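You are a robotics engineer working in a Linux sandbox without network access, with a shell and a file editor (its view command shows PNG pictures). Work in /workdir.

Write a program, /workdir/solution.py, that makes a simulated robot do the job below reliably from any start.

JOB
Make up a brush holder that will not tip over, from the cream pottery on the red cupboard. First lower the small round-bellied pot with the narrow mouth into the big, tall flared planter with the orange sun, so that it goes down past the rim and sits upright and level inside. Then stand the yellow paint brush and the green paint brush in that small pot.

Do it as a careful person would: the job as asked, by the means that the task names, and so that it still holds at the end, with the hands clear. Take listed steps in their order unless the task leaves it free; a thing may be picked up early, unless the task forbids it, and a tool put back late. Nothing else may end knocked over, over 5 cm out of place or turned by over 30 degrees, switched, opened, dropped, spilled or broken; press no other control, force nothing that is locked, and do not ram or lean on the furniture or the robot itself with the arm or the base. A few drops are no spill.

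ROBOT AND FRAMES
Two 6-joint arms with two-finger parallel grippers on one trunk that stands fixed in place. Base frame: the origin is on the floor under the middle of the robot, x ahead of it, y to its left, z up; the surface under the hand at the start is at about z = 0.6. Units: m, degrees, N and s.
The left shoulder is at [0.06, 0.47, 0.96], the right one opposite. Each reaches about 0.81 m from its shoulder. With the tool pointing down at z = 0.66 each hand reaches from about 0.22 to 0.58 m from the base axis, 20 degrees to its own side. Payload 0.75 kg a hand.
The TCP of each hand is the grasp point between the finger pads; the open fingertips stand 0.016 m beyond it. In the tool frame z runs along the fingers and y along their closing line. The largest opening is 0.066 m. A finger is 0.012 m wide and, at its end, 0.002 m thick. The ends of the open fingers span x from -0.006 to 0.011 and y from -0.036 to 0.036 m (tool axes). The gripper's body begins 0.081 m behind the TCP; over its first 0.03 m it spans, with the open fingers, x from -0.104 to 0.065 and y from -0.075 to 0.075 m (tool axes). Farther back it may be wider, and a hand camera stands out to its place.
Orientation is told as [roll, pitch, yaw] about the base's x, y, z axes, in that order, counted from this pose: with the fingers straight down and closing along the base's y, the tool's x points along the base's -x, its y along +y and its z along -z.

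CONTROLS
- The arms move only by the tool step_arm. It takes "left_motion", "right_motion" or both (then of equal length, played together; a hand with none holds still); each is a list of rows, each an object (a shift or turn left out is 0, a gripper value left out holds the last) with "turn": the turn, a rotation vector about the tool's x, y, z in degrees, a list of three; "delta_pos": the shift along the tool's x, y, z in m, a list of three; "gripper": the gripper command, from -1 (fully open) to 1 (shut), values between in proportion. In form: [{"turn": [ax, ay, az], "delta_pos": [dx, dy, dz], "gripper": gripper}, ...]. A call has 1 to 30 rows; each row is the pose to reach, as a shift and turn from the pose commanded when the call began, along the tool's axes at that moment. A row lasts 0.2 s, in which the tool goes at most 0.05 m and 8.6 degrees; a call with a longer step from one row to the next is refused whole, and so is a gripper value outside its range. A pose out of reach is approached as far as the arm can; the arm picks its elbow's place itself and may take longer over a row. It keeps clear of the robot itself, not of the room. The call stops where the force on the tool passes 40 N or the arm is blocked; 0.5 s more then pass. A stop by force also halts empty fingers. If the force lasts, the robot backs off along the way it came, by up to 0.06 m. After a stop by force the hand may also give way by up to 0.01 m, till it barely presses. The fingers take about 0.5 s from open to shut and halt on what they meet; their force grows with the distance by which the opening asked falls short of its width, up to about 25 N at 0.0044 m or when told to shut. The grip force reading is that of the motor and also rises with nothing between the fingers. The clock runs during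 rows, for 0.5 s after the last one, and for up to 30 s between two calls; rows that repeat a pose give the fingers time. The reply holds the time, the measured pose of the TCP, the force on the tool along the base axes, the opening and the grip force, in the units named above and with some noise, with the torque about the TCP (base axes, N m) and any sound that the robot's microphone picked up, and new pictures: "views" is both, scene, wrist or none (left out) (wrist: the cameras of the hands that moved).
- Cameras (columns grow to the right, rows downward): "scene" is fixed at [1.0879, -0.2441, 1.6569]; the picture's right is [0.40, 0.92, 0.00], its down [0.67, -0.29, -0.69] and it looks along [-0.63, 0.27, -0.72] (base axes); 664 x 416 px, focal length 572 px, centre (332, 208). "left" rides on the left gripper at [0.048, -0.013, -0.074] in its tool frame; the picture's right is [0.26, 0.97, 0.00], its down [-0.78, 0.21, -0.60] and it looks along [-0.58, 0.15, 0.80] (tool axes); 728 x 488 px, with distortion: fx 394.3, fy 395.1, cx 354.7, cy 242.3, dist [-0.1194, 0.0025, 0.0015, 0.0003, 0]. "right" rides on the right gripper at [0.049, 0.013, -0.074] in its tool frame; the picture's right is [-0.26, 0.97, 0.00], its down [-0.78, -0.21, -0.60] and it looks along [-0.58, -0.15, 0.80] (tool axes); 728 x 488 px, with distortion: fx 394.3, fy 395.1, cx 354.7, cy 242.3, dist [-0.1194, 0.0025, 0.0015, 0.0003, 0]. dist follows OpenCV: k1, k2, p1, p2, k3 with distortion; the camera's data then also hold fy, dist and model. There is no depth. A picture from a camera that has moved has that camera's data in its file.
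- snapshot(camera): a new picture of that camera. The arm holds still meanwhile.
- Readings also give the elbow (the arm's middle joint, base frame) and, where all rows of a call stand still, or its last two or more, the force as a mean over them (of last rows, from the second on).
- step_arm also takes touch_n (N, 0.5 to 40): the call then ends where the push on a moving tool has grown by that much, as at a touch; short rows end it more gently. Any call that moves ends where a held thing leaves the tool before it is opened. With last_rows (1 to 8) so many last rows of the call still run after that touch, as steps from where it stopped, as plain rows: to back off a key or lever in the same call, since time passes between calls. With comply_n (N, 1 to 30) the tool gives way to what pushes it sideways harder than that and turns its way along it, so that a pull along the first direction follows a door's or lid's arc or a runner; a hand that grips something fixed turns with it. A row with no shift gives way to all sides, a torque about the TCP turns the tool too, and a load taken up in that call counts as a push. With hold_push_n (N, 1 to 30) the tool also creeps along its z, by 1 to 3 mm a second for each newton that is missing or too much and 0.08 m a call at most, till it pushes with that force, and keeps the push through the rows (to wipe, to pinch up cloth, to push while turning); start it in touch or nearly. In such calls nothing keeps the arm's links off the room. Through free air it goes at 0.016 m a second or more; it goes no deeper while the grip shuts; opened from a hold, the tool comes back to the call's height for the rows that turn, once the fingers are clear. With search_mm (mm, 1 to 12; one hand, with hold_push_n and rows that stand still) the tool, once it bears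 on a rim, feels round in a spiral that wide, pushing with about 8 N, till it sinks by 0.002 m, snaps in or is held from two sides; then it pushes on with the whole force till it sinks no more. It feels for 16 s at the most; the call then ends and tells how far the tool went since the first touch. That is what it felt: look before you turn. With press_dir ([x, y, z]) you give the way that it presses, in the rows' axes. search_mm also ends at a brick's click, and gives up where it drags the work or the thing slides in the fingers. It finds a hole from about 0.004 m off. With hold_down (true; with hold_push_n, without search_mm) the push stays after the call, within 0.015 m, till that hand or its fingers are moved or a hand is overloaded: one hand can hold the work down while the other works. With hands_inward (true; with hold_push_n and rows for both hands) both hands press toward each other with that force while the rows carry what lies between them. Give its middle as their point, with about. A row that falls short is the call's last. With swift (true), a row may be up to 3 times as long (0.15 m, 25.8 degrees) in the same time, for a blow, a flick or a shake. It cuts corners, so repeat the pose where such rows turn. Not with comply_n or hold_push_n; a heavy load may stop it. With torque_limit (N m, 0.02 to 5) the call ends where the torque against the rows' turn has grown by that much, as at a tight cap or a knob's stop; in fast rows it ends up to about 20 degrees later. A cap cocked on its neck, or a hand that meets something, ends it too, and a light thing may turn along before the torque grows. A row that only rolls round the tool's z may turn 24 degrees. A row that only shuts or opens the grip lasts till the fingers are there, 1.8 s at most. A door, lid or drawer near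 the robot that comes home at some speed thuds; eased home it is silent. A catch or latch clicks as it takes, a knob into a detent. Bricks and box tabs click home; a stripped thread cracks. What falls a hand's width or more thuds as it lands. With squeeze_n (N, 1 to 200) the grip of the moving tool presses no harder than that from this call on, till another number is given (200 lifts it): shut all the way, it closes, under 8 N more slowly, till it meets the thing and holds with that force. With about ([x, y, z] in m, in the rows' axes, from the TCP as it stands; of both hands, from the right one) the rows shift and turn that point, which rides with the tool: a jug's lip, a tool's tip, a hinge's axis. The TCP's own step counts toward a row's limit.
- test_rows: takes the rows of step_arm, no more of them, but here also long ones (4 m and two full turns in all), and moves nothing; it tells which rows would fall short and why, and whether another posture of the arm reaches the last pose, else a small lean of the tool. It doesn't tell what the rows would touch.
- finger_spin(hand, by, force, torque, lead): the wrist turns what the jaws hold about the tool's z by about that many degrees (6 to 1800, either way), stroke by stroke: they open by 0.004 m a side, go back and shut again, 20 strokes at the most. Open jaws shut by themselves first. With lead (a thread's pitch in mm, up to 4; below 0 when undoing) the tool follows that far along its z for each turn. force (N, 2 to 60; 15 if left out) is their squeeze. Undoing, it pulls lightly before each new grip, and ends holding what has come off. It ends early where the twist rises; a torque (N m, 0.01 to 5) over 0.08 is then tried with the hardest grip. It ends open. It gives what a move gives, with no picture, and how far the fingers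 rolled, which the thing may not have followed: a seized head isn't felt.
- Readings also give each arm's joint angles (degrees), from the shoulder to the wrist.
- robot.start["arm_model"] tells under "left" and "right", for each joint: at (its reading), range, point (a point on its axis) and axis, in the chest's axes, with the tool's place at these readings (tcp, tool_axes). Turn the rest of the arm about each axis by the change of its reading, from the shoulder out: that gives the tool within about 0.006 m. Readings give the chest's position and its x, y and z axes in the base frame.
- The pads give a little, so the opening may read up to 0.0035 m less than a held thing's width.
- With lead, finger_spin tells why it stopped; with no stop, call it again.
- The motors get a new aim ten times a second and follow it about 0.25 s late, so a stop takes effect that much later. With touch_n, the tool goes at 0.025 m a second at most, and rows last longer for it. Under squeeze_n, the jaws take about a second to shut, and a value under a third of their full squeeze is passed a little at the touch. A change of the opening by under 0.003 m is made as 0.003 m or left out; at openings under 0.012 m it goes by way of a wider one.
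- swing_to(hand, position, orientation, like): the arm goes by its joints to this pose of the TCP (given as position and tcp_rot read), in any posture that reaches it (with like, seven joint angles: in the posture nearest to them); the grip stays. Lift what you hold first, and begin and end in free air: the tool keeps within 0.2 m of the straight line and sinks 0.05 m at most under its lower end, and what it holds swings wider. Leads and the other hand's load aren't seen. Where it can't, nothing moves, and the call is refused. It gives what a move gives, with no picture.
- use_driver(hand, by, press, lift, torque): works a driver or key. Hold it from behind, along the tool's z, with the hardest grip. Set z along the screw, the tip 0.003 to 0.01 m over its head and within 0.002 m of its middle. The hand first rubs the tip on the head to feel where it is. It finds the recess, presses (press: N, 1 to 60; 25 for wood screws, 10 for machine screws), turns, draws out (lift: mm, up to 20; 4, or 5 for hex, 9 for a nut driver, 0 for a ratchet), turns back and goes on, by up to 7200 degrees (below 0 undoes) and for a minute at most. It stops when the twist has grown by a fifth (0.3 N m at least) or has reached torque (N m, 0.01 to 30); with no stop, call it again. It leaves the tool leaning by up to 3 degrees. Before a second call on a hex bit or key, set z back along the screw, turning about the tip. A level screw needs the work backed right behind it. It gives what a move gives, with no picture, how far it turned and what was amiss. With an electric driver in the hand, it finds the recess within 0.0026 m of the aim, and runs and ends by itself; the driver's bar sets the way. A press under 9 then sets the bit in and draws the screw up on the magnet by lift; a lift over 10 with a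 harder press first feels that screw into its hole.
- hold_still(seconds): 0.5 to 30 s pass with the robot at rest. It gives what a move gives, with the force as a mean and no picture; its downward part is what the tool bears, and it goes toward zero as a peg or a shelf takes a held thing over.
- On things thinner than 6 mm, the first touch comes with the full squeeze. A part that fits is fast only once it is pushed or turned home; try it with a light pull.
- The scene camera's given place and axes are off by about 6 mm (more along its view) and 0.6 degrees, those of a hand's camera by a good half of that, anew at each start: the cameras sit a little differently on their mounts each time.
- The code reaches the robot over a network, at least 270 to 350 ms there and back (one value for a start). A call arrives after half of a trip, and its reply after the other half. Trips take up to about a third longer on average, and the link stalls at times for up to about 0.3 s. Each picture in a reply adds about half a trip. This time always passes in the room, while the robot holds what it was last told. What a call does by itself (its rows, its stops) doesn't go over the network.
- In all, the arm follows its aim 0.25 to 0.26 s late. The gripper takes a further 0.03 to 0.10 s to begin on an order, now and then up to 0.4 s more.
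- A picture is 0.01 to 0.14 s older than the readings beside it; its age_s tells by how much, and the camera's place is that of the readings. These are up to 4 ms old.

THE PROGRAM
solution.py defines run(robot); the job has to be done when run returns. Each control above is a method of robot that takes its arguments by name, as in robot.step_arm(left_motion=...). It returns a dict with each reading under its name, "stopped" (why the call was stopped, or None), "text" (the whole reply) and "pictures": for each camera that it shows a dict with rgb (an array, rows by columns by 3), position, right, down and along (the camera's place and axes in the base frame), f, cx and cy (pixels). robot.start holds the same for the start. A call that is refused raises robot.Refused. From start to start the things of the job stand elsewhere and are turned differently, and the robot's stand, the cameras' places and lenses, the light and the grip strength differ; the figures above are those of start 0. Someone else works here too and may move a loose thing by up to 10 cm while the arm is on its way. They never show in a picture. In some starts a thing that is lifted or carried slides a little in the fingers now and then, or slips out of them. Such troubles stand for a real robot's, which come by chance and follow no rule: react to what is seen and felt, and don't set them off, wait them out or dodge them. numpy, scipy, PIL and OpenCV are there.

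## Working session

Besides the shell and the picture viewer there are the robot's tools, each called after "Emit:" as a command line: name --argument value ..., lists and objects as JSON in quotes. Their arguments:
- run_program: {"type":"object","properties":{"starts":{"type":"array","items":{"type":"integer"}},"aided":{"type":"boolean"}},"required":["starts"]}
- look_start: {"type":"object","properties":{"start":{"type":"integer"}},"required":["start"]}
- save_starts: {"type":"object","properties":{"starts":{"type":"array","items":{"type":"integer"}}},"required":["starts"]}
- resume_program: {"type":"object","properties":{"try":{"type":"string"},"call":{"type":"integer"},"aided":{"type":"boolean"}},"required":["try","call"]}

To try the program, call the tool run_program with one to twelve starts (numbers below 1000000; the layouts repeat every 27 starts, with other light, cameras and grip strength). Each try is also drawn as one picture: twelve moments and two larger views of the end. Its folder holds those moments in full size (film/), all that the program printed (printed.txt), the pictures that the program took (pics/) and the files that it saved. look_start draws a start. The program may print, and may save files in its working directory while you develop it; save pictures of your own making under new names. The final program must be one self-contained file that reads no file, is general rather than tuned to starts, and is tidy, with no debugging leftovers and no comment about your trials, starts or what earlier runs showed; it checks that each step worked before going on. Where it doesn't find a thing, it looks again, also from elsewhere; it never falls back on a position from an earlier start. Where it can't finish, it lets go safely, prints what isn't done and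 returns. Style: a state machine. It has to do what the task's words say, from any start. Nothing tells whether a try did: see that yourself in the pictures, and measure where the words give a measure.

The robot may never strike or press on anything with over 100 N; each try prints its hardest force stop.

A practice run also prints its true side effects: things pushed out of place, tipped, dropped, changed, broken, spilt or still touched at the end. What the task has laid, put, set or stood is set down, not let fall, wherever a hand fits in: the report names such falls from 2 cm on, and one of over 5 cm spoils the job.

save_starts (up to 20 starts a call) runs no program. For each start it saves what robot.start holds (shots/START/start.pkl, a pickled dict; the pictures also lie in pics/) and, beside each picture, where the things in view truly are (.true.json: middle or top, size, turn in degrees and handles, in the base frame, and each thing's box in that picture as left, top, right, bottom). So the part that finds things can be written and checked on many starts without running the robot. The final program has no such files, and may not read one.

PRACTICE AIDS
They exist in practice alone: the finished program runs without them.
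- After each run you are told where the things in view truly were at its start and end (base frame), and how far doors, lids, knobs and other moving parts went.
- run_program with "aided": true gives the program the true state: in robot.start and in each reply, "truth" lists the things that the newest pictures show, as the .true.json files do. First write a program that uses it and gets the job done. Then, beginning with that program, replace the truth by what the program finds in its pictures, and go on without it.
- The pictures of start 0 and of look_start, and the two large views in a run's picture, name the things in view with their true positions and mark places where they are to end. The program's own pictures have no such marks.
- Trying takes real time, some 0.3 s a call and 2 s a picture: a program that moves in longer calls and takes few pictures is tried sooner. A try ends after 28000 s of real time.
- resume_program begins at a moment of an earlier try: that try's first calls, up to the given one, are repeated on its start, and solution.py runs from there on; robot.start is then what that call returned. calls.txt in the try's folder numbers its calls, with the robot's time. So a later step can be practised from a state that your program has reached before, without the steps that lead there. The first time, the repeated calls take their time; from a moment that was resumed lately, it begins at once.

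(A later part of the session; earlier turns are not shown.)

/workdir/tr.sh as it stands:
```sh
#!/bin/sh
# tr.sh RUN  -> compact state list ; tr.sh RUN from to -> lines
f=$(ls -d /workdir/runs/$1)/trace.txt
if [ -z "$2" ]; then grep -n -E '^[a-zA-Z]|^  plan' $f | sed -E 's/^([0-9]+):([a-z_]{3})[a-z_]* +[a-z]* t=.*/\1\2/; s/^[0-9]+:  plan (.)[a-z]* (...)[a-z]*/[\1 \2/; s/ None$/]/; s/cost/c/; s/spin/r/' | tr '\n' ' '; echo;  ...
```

Emit:
run_program --starts '[100,101,102,103,104,105,106,109]' --aided true

```text
start 100: the program ran to its end; ended at 95 s after 40 calls; force stops 0; side effects: none; picture: runs/064_start100/film.png
truly, at the start (base frame, m): sun pinch pot middle [0.449, 0.086, 0.641], turned -53.0 degrees; sun planter top [0.365, 0.205, 0.607], turned -53.0 degrees; paint brush middle [0.373, -0.068, 0.604], turned 103.0 degrees; sun cup top [0.449, 0.086, 0.607], turned -53.0 degrees; paint brush middle [0.491, 0.263, 0.604], turned -46.0 degrees; envelope pack middle [0.499, 0.389, 1.024], turned -45.0 degrees; striped mug middle [0.403, 0.53, 1.051], turned -45.0 degrees; voucher stand middle [0.554, 0.451, 1.105], turned -45.0 degrees; saucer middle [0.654, 0.287, 1.03], turned -53.0 degrees; cream bud vase middle [0.654, 0.287, 1.078], turned -53.0 degrees; candle holder middle [0.735, 0.205, 1.039], turned -45.0 degrees; sun planter middle [0.365, 0.205, 0.657], turned -53.0 degrees; sun bowl middle [0.555, -0.019, 0.636], turned -65.0 degrees
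truly, at the end (base frame, m): sun pinch pot middle [0.368, 0.203, 0.648], turned 31.0 degrees; sun planter top [0.365, 0.205, 0.607], turned -53.0 degrees; paint brush middle [0.373, -0.068, 0.604], turned 103.0 degrees; sun cup top [0.368, 0.203, 0.614], turned 31.0 degrees; paint brush middle [0.491, 0.263, 0.604], turned -46.0 degrees; envelope pack middle [0.499, 0.389, 1.024], turned -45.0 degrees; saucer middle [0.654, 0.287, 1.03], turned -53.0 degrees; cream bud vase middle [0.654, 0.287, 1.078], turned -53.0 degrees; sun planter middle [0.365, 0.205, 0.656], turned -53.0 degrees; candle holder middle [0.735, 0.205, 1.039], turned -45.0 degrees; candle middle [0.735, 0.205, 1.135], turned -45.0 degrees; key bunch middle [0.183, 0.234, 0.61], turned -25.0 degrees; rota sheet middle [0.174, 0.227, 0.601], its own corners [[0.059, 0.292, 0.601], [0.08, 0.134, 0.6], [0.288, 0.161, 0.605], [0.267, 0.32, 0.6]], 100% lying open; sun bowl middle [0.555, -0.019, 0.636], turned -65.0 degrees
Setback: injected miss
Not done: the yellow brush does not stand in the pot; the green brush does not stand in the pot

start 101: the program ran to its end; ended at 190 s after 79 calls; force stops 0; side effects: none; picture: runs/064_start101/film.png
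truly, at the start (base frame, m): sun pinch pot middle [0.401, -0.208, 0.641], turned 88.0 degrees; sun planter top [0.523, 0.015, 0.607], turned -53.0 degrees; paint brush middle [0.237, -0.134, 0.604], turned -81.0 degrees; sun cup top [0.401, -0.208, 0.607], turned 88.0 degrees; paint brush middle [0.56, -0.316, 0.604], turned 78.0 degrees; key bunch middle [0.345, 0.086, 0.61], turned -70.0 degrees; rota sheet middle [0.333, 0.087, 0.601], its own corners [[0.299, 0.215, 0.601], [0.202, 0.088, 0.6], [0.368, -0.04, 0.605], [0.465, 0.087, 0.6]], 100% lying open; candle holder middle [0.715, -0.325, 1.039], turned -90.0 degrees; sun planter middle [0.523, 0.015, 0.657], turned -53.0 degrees; card pack middle [0.712, -0.443, 1.059], turned -90.0 degrees; candle middle [0.715, -0.325, 1.135], turned -90.0 degrees; card holder middle [0.711, -0.443, 1.072], turned -90.0 degrees; saucer middle [0.715, -0.209, 1.03], turned -98.0 degrees; cream bud vase middle [0.715, -0.209, 1.078], turned -98.0 degrees; terracotta cup middle [0.675, -0.558, 1.054], turned -98.0 degrees; sun bowl middle [0.429, -0.356, 0.636], turned -110.0 degrees
truly, at the end (base frame, m): sun pinch pot middle [0.51, 0.027, 0.648], turned 151.0 degrees; sun planter top [0.508, 0.03, 0.607], turned -49.0 degrees; paint brush middle [0.237, -0.134, 0.604], turned -81.0 degrees; sun cup top [0.51, 0.027, 0.614], turned 151.0 degrees; paint brush middle [0.56, -0.316, 0.604], turned 78.0 degrees; sun planter middle [0.508, 0.03, 0.656], turned -49.0 degrees; envelope pack middle [0.678, -0.028, 1.024], turned -90.0 degrees; key bunch middle [0.345, 0.086, 0.61], turned -70.0 degrees; rota sheet middle [0.333, 0.087, 0.601], its own corners [[0.299, 0.215, 0.601], [0.202, 0.088, 0.6], [0.368, -0.04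, 0.605], [0.465, 0.087, 0.6]], 100% lying open; striped mug middle [0.71, 0.14, 1.051], turned -90.0 degrees; saucer middle [0.715, -0.209, 1.03], turned -98.0 degrees; voucher stand middle [0.761, -0.023, 1.105], turned -90.0 degrees; cream bud vase middle [0.715, -0.209, 1.078], turned -98.0 degrees; sun bowl middle [0.429, -0.356, 0.636], turned -110.0 degrees; candle holder middle [0.715, -0.325, 1.039], turned -90.0 degrees
Setback: injected miss
Not done: the yellow brush does not stand in the pot; the green brush does not stand in the pot

start 102: the program ran to its end; ended at 152 s after 61 calls; force stops 0; side effects: none; picture: runs/064_start102/film.png
truly, at the start (base frame, m): sun pinch pot middle [0.378, -0.307, 0.641], turned -98.0 degrees; paint brush middle [0.241, -0.406, 0.604], turned 86.0 degrees; sun cup top [0.378, -0.307, 0.607], turned -98.0 degrees; paint brush middle [0.518, -0.371, 0.604], turned -78.0 degrees; key bunch middle [0.295, -0.014, 0.61], turned -70.0 degrees; rota sheet middle [0.283, -0.013, 0.601], its own corners [[0.249, 0.115, 0.601], [0.152, -0.012, 0.6], [0.318, -0.14, 0.605], [0.415, -0.013, 0.6]], 100% lying open; sun planter middle [0.484, -0.116, 0.657], turned 152.0 degrees; sun bowl middle [0.379, -0.456, 0.636], turned -110.0 degrees; saucer middle [0.665, -0.309, 1.03], turned -98.0 degrees; cream bud vase middle [0.665, -0.309, 1.078], turned -98.0 degrees; candle holder middle [0.665, -0.425, 1.039], turned -90.0 degrees; envelope pack middle [0.628, -0.128, 1.024], turned -90.0 degrees; striped mug middle [0.66, 0.04, 1.051], turned -90.0 degrees; doodled cup middle [0.32, -0.61, 0.635], turned -98.0 degrees
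truly, at the end (base frame, m): sun pinch pot middle [0.484, -0.115, 0.648], turned 78.0 degrees; sun planter top [0.484, -0.116, 0.607], turned 152.0 degrees; paint brush middle [0.241, -0.406, 0.604], turned 86.0 degrees; sun cup top [0.484, -0.115, 0.614], turned 78.0 degrees; paint brush middle [0.518, -0.371, 0.604], turned -78.0 degrees; envelope pack middle [0.628, -0.128, 1.024], turned -90.0 degrees; striped mug middle [0.66, 0.04, 1.051], turned -90.0 degrees; voucher stand middle [0.711, -0.123, 1.105], turned -90.0 degrees; sun planter middle [0.484, -0.116, 0.656], turned 152.0 degrees; glazed vase middle [0.66, 0.2, 1.086], turned 43.0 degrees; saucer middle [0.665, -0.309, 1.03], turned -98.0 degrees; cream bud vase middle [0.665, -0.309, 1.078], turned -98.0 degrees; key bunch middle [0.295, -0.014, 0.61], turned -70.0 degrees; rota sheet middle [0.283, -0.013, 0.601], its own corners [[0.249, 0.115, 0.601], [0.152, -0.012, 0.6], [0.318, -0.14, 0.605], [0.415, -0.013, 0.6]], 100% lying open; candle holder middle [0.665, -0.425, 1.039], turned -90.0 degrees
Setback: injected miss
Not done: the yellow brush does not stand in the pot; the green brush does not stand in the pot

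start 103: the program ran to its end; ended at 405 s after 136 calls; force stops 0; side effects: sun cup tipped; picture: runs/064_start103/film.png
truly, at the start (base frame, m): sun pinch pot middle [0.413, 0.121, 0.641], turned -53.0 degrees; sun planter top [0.33, 0.241, 0.607], turned -53.0 degrees; paint brush middle [0.403, -0.059, 0.604], turned -34.0 degrees; paint brush middle [0.569, 0.162, 0.604], turned 132.0 degrees; envelope pack middle [0.464, 0.424, 1.024], turned -45.0 degrees; voucher stand middle [0.519, 0.487, 1.105], turned -45.0 degrees; striped mug middle [0.368, 0.565, 1.051], turned -45.0 degrees; saucer middle [0.618, 0.322, 1.03], turned -53.0 degrees; cream bud vase middle [0.618, 0.322, 1.078], turned -53.0 degrees; sun planter middle [0.33, 0.241, 0.657], turned -53.0 degrees; glazed vase middle [0.255, 0.679, 1.086], turned 88.0 degrees; candle holder middle [0.7, 0.24, 1.039], turned -45.0 degrees; sun bowl middle [0.52, 0.017, 0.636], turned -65.0 degrees; candle middle [0.7, 0.24, 1.135], turned -45.0 degrees; key bunch middle [0.148, 0.269, 0.61], turned -25.0 degrees; rota sheet middle [0.139, 0.262, 0.601], its own corners [[0.024, 0.328, 0.601], [0.045, 0.169, 0.6], [0.253, 0.197, 0.605], [0.232, 0.355, 0.6]], 100% lying open
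truly, at the end (base frame, m): sun pinch pot middle [0.329, 0.245, 0.655], turned 13.0 degrees; paint brush middle [0.403, -0.059, 0.604], turned -34.0 degrees; sun cup top [0.328, 0.278, 0.646], turned 13.0 degrees; paint brush middle [0.569, 0.162, 0.604], turned 132.0 degrees; envelope pack middle [0.464, 0.424, 1.024], turned -45.0 degrees; striped mug middle [0.368, 0.565, 1.051], turned -45.0 degrees; voucher stand middle [0.519, 0.487, 1.105], turned -45.0 degrees; glazed vase middle [0.255, 0.679, 1.086], turned 88.0 degrees; saucer middle [0.618, 0.322, 1.03], turned -53.0 degrees; cream bud vase middle [0.618, 0.322, 1.078], turned -53.0 degrees; sun planter middle [0.329, 0.241, 0.656], turned -51.0 degrees; key bunch middle [0.148, 0.269, 0.61], turned -25.0 degrees; rota sheet middle [0.139, 0.262, 0.601], its own corners [[0.024, 0.328, 0.601], [0.045, 0.169, 0.6], [0.253, 0.197, 0.605], [0.232, 0.355, 0.6]], 100% lying open; candle holder middle [0.7, 0.24, 1.039], turned -45.0 degrees
truly, parts that move: red cupboard right door turns from 0 (shut) to 110 (open) degrees: 0 at the start, 0 to 0 on the way, 0 at the end
Setback: injected miss
No way is seen to get the pot to its place
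No way is seen to get the pot to its place
No way is seen to get the pot to its place
Not done: the small pot does not sit level in the planter; the yellow brush does not stand in the pot; the green brush does not stand in the pot

start 104: the program ran to its end; ended at 110 s after 46 calls; force stops 0; side effects: none; picture: runs/064_start104/film.png
truly, at the start (base frame, m): sun pinch pot middle [0.343, -0.205, 0.641], turned -3.0 degrees; paint brush middle [0.249, -0.282, 0.604], turned 73.0 degrees; sun cup top [0.343, -0.205, 0.607], turned -3.0 degrees; paint brush middle [0.538, -0.324, 0.604], turned -101.0 degrees; key bunch middle [0.295, 0.086, 0.61], turned -70.0 degrees; rota sheet middle [0.283, 0.087, 0.601], its own corners [[0.249, 0.215, 0.601], [0.152, 0.088, 0.6], [0.318, -0.04, 0.605], [0.415, 0.087, 0.6]], 100% lying open; sun planter middle [0.502, -0.038, 0.657], turned -116.0 degrees; envelope pack middle [0.628, -0.028, 1.024], turned -90.0 degrees; terracotta cup middle [0.625, -0.558, 1.054], turned -98.0 degrees; card pack middle [0.662, -0.443, 1.059], turned -90.0 degrees; sun bowl middle [0.379, -0.356, 0.636], turned -110.0 degrees; candle holder middle [0.665, -0.325, 1.039], turned -90.0 degrees; card holder middle [0.661, -0.443, 1.072], turned -90.0 degrees; doodled cup middle [0.32, -0.51, 0.635], turned -98.0 degrees; saucer middle [0.665, -0.209, 1.03], turned -98.0 degrees; cream bud vase middle [0.665, -0.209, 1.078], turned -98.0 degrees
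truly, at the end (base frame, m): sun pinch pot middle [0.506, -0.032, 0.648], turned -138.0 degrees; sun planter top [0.502, -0.034, 0.607], turned -114.0 degrees; paint brush middle [0.249, -0.282, 0.604], turned 73.0 degrees; sun cup top [0.506, -0.032, 0.614], turned -138.0 degrees; paint brush middle [0.538, -0.324, 0.604], turned -101.0 degrees; envelope pack middle [0.628, -0.028, 1.024], turned -90.0 degrees; saucer middle [0.665, -0.209, 1.03], turned -98.0 degrees; cream bud vase middle [0.665, -0.209, 1.078], turned -98.0 degrees; striped mug middle [0.66, 0.14, 1.051], turned -90.0 degrees; candle holder middle [0.665, -0.325, 1.039], turned -90.0 degrees; sun planter middle [0.502, -0.034, 0.656], turned -114.0 degrees; key bunch middle [0.295, 0.086, 0.61], turned -70.0 degrees; sun bowl middle [0.379, -0.356, 0.636], turned -110.0 degrees
Setback: injected miss
Not done: the yellow brush does not stand in the pot; the green brush does not stand in the pot

start 105: the program ran to its end; ended at 145 s after 56 calls; force stops 0; side effects: none; picture: runs/064_start105/film.png
truly, at the start (base frame, m): sun pinch pot middle [0.413, 0.121, 0.641], turned -53.0 degrees; sun planter top [0.357, 0.364, 0.607], turned -146.0 degrees; paint brush middle [0.282, -0.009, 0.604], turned 145.0 degrees; sun cup top [0.413, 0.121, 0.607], turned -53.0 degrees; paint brush middle [0.424, 0.27, 0.604], turned 53.0 degrees; envelope pack middle [0.464, 0.424, 1.024], turned -45.0 degrees; striped mug middle [0.368, 0.566, 1.051], turned -45.0 degrees; voucher stand middle [0.519, 0.487, 1.105], turned -45.0 degrees; saucer middle [0.618, 0.322, 1.03], turned -53.0 degrees; cream bud vase middle [0.618, 0.322, 1.078], turned -53.0 degrees; sun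 bowl middle [0.52, 0.017, 0.636], turned -65.0 degrees; sun planter middle [0.357, 0.364, 0.657], turned -146.0 degrees; candle holder middle [0.7, 0.241, 1.039], turned -45.0 degrees; doodled cup middle [0.587, -0.134, 0.635], turned -53.0 degrees; key bunch middle [0.147, 0.269, 0.61], turned -25.0 degrees; rota sheet middle [0.139, 0.262, 0.601], its own corners [[0.024, 0.328, 0.601], [0.045, 0.169, 0.6], [0.253, 0.197, 0.605], [0.232, 0.355, 0.6]], 100% lying open
truly, at the end (base frame, m): sun pinch pot middle [0.358, 0.365, 0.648], turned 96.0 degrees; sun planter top [0.357, 0.364, 0.607], turned -146.0 degrees; paint brush middle [0.282, -0.009, 0.604], turned 145.0 degrees; sun cup top [0.358, 0.365, 0.614], turned 96.0 degrees; paint brush middle [0.424, 0.27, 0.604], turned 53.0 degrees; envelope pack middle [0.464, 0.424, 1.024], turned -45.0 degrees; voucher stand middle [0.519, 0.487, 1.105], turned -45.0 degrees; saucer middle [0.618, 0.322, 1.03], turned -53.0 degrees; striped mug middle [0.368, 0.566, 1.051], turned -45.0 degrees; candle holder middle [0.7, 0.241, 1.039], turned -45.0 degrees; candle middle [0.7, 0.241, 1.135], turned -45.0 degrees; sun planter middle [0.357, 0.364, 0.656], turned -146.0 degrees; card pack middle [0.782, 0.155, 1.059], turned -45.0 degrees; card holder middle [0.781, 0.154, 1.072], turned -45.0 degrees
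truly, parts that move: red cupboard right door turns from 0 (shut) to 110 (open) degrees: 0 at the start, 0 to 0 on the way, 0 at the end
Setback: injected miss
Not done: the yellow brush does not stand in the pot; the green brush does not stand in the pot

start 106: the program ran to its end; ended at 100 s after 34 calls; force stops 0; side effects: none; picture: runs/064_start106/film.png
truly, at the start (base frame, m): sun pinch pot middle [0.428, -0.257, 0.641], turned -98.0 degrees; paint brush middle [0.255, -0.265, 0.604], turned -108.0 degrees; paint brush middle [0.558, -0.293, 0.604], turned 84.0 degrees; key bunch middle [0.345, 0.036, 0.61], turned -70.0 degrees; rota sheet middle [0.333, 0.037, 0.601], its own corners [[0.299, 0.165, 0.601], [0.202, 0.038, 0.6], [0.368, -0.09, 0.605], [0.465, 0.037, 0.6]], 100% lying open; sun planter middle [0.527, -0.07, 0.657], turned -127.0 degrees; sun bowl middle [0.429, -0.406, 0.636], turned -110.0 degrees; doodled cup middle [0.37, -0.56, 0.635], turned -98.0 degrees; envelope pack middle [0.678, -0.078, 1.024], turned -90.0 degrees
truly, at the end (base frame, m): sun pinch pot middle [0.524, -0.066, 0.648], turned -162.0 degrees; sun planter top [0.528, -0.07, 0.607], turned -127.0 degrees; paint brush middle [0.255, -0.265, 0.604], turned -108.0 degrees; sun cup top [0.524, -0.066, 0.614], turned -162.0 degrees; paint brush middle [0.558, -0.293, 0.604], turned 84.0 degrees; envelope pack middle [0.678, -0.078, 1.024], turned -90.0 degrees; voucher stand middle [0.761, -0.073, 1.105], turned -90.0 degrees; saucer middle [0.715, -0.259, 1.03], turned -98.0 degrees; striped mug middle [0.71, 0.09, 1.051], turned -90.0 degrees; cream bud vase middle [0.715, -0.259, 1.078], turned -98.0 degrees; candle holder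 middle [0.715, -0.375, 1.039], turned -90.0 degrees; candle middle [0.715, -0.375, 1.135], turned -90.0 degrees; sun planter middle [0.528, -0.07, 0.656], turned -127.0 degrees; glazed vase middle [0.71, 0.25, 1.086], turned 43.0 degrees
truly, parts that move: red cupboard right door turns from 0 (shut) to 110 (open) degrees: 0 at the start, 0 to 0 on the way, 0 at the end
Setback: injected miss
Not done: the yellow brush does not stand in the pot; the green brush does not stand in the pot

start 109: the program ran to its end; ended at 70 s after 26 calls; force stops 0; side effects: none; picture: runs/064_start109/film.png
truly, at the start (base frame, m): sun pinch pot middle [0.395, 0.147, 0.641], turned -165.0 degrees; sun planter top [0.348, 0.327, 0.607], turned -126.0 degrees; paint brush middle [0.285, 0.026, 0.604], turned -24.0 degrees; paint brush middle [0.484, 0.205, 0.604], turned 131.0 degrees; envelope pack middle [0.464, 0.424, 1.024], turned -45.0 degrees; striped mug middle [0.368, 0.566, 1.051], turned -45.0 degrees; voucher stand middle [0.519, 0.487, 1.105], turned -45.0 degrees; sun bowl middle [0.52, 0.017, 0.636], turned -65.0 degrees; sun planter middle [0.348, 0.327, 0.657], turned -126.0 degrees; saucer middle [0.618, 0.322, 1.03], turned -53.0 degrees; cream bud vase middle [0.618, 0.322, 1.078], turned -53.0 degrees; key bunch middle [0.147, 0.269, 0.61], turned -25.0 degrees; rota sheet middle [0.139, 0.262, 0.601], its own corners [[0.024, 0.328, 0.601], [0.045, 0.169, 0.6], [0.253, 0.197, 0.605], [0.232, 0.355, 0.6]], 100% lying open; doodled cup middle [0.587, -0.134, 0.635], turned -53.0 degrees
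truly, at the end (base frame, m): sun pinch pot middle [0.343, 0.334, 0.648], turned -136.0 degrees; sun planter top [0.346, 0.331, 0.607], turned -126.0 degrees; paint brush middle [0.285, 0.026, 0.604], turned -24.0 degrees; sun cup top [0.343, 0.334, 0.614], turned -136.0 degrees; paint brush middle [0.484, 0.205, 0.604], turned 131.0 degrees; envelope pack middle [0.464, 0.424, 1.024], turned -45.0 degrees; saucer middle [0.618, 0.322, 1.03], turned -53.0 degrees; cream bud vase middle [0.618, 0.322, 1.078], turned -53.0 degrees; voucher stand middle [0.519, 0.487, 1.105], turned -45.0 degrees; striped mug middle [0.368, 0.566, 1.051], turned -45.0 degrees; candle holder middle [0.7, 0.241, 1.039], turned -45.0 degrees; sun planter middle [0.346, 0.331, 0.656], turned -126.0 degrees; candle middle [0.7, 0.241, 1.135], turned -45.0 degrees; card pack middle [0.782, 0.155, 1.059], turned -45.0 degrees; card holder middle [0.781, 0.154, 1.072], turned -45.0 degrees
truly, parts that move: red cupboard right door turns from 0 (shut) to 110 (open) degrees: 0 at the start, 0 to 0 on the way, 0 at the end
Setback: injected miss
Not done: the yellow brush does not stand in the pot; the green brush does not stand in the pot
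```

```bash
cd /workdir; cat > wedge.sh <<'EOF'
#!/bin/bash
for d in runs/$1_start*; do s=${d##*start}; echo -n "$s: "; ./tr.sh $1_start$s | sed -E 's/[0-9]+([a-z]{3})/\1/g; s/.*SETBACK injected miss//' | cut -c1-420; awk '/INJECTED miss/{f=1} f&&/TRUE/{for(i=1;i<=NF;i++) if($i~/^pot/){sub(/y-?[0-9]+$/,"",$i); if($i!=l){printf "%s ", $i; l=$i}}} END{print ""}' $d/trace.txt | cut -c1-260; done
EOF
chmod +x wedge.sh; ./wedge.sh 064
```

```text
100:  rec lif car low rel ins dec 
pot[370,211,788]t57 pot[366,203,775]t2 pot[369,204,714]t1 pot[368,204,648]t1 pot[368,203,648]t0 
101:  rec lif car low rel ins dec 
pot[507,32,792]t52 pot[498,29,769]t6 pot[505,31,712]t1 pot[508,30,648]t0 pot[511,27,649]t2 pot[510,27,648]t0 
102:  rec lif car low rel dec [r pot g0 r140 c2.9] app gra lif car low rel ins dec 
pot[485,-118,788]t54 pot[353,-196,671]t1 pot[352,-198,642]t1 pot[352,-198,641]t0 pot[346,-195,679]t6 pot[478,-120,768]t1 pot[487,-117,711]t0 pot[484,-116,648]t0 pot[484,-115,648]t0 
103:  rec dec sea dec ins dec sea dec ins dec sea dec ins dec sea dec ins dec sea dec ins dec sea dec ins dec sea dec ins dec loo dec dec loo dec dec loo dec dec fin 
pot[329,245,655]t75 
104:  rec dec ins dec 
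pot[506,-32,648]t0 
105:  rec lif car car low rel dec [l pot g0 r50 c2.9] app gra lif car low rel ins dec 
pot[357,357,786]t42 pot[355,364,771]t12 pot[335,76,670]t2 pot[333,70,641]t1 pot[333,69,641]t0 pot[344,69,679]t2 pot[358,361,774]t1 pot[358,366,711]t1 pot[357,365,648]t0 pot[358,365,648]t0 
106:  rec dec sea dec ins dec 
pot[524,-66,648]t0 
109:  rec dec ins dec 
pot[343,334,648]t0 
```

```bash
cd /workdir; ls; cat build.sh; ls old; wc -l src/*.py
```

```text
__pycache__
all.py
build.sh
e.py
e1.py
e2.py
e3.py
e4.py
e5.py
ed.py
endm.py
endw.py
fitfinger.py
fitshape.py
h1.txt
h2.txt
h3.txt
h4.txt
hb.sh
heads.pkl
held_eps.pkl
held_looks0.pkl
held_looks1.pkl
held_new.txt
held_old.txt
laytop.py
lib.py
logm.py
m0.png
m1.png
m2.png
mk_hang.py
mk_held.py
mk_held2.py
mk_nest.py
ml.png
mont.py
mr.png
nest.pkl
nest_res0.pkl
nest_res1.pkl
nested_old.txt
o0.txt
o1.txt
old
paths.pkl
pics
probe.py
runs
s1.txt
s2.txt
s3.txt
s4.txt
sb.sh
shape.pkl
shots
solution.py
src
start0
summ.py
syn0.txt
syn1.txt
t.png
t0.png
t1.png
t1.py
t2.png
t2.py
t3.py
t_352.py
t_621.py
t_702.py
t_astray.py
t_back.py
t_beam.py
t_far.py
t_fin.py
t_gf.py
t_goal.py
t_gone.py
t_head.py
t_held.py
t_hue.py
t_hue2.py
t_insp.py
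t_lift.py
t_log.py
t_mis2.py
t_misfit.py
t_moves.py
t_nest.py
t_nest_show.py
t_nest_sum.py
t_noway.py
t_p444.py
t_p444b.py
t_p444c.py
t_p444d.py
t_p444e.py
t_path.py
t_paths.py
t_pitch.py
t_plan.py
t_scene.py
t_show.py
t_stand.py
t_swivel.py
t_swv.py
t_syn.py
t_tip.py
t_tip2.py
t_tip3.py
t_tipdata.py
t_tipplan.py
t_wedge.py
t_wedge2.py
tip.pkl
topview.py
tr.sh
u1.txt
u2.txt
vm.py
wedge.sh
x_grip.py
x_h5.py
x_h6.py
x_held.py
x_held2.py
x_held3.py
x_held4.py
x_stress.py
xm.py
#!/bin/sh
# ./build.sh dev ['{"pot":3}'] | final
cd /workdir; if [ "$1" = final ]; then cat src/[a-y]_*.py > solution.py; else cat src/[a-z]_*.py > solution.py; [ -n "$2" ] && sed -i "s/^INJECT = {}   #INJ/INJECT = $2/" solution.py; fi; python3 -m py_compile solution.py && wc -l solution.py
coll0.py
dev_033.py
explore1.py
explore2.py
explore3.py
final_v10.py
final_v11.py
final_v7.py
final_v9.py
kin.py
src_v1
src_v10
src_v11
src_v11_debug
src_v2
src_v3
src_v4
src_v5
src_v6
src_v7
src_v8
src_v9
   156 src/a_kin.py
    89 src/b_view.py
   274 src/c_things.py
   325 src/d_world.py
   422 src/e_find.py
   218 src/f_space.py
   390 src/g_plan.py
   149 src/h_arm.py
   545 src/i_job.py
   144 src/z_dev.py
  2712 total
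```

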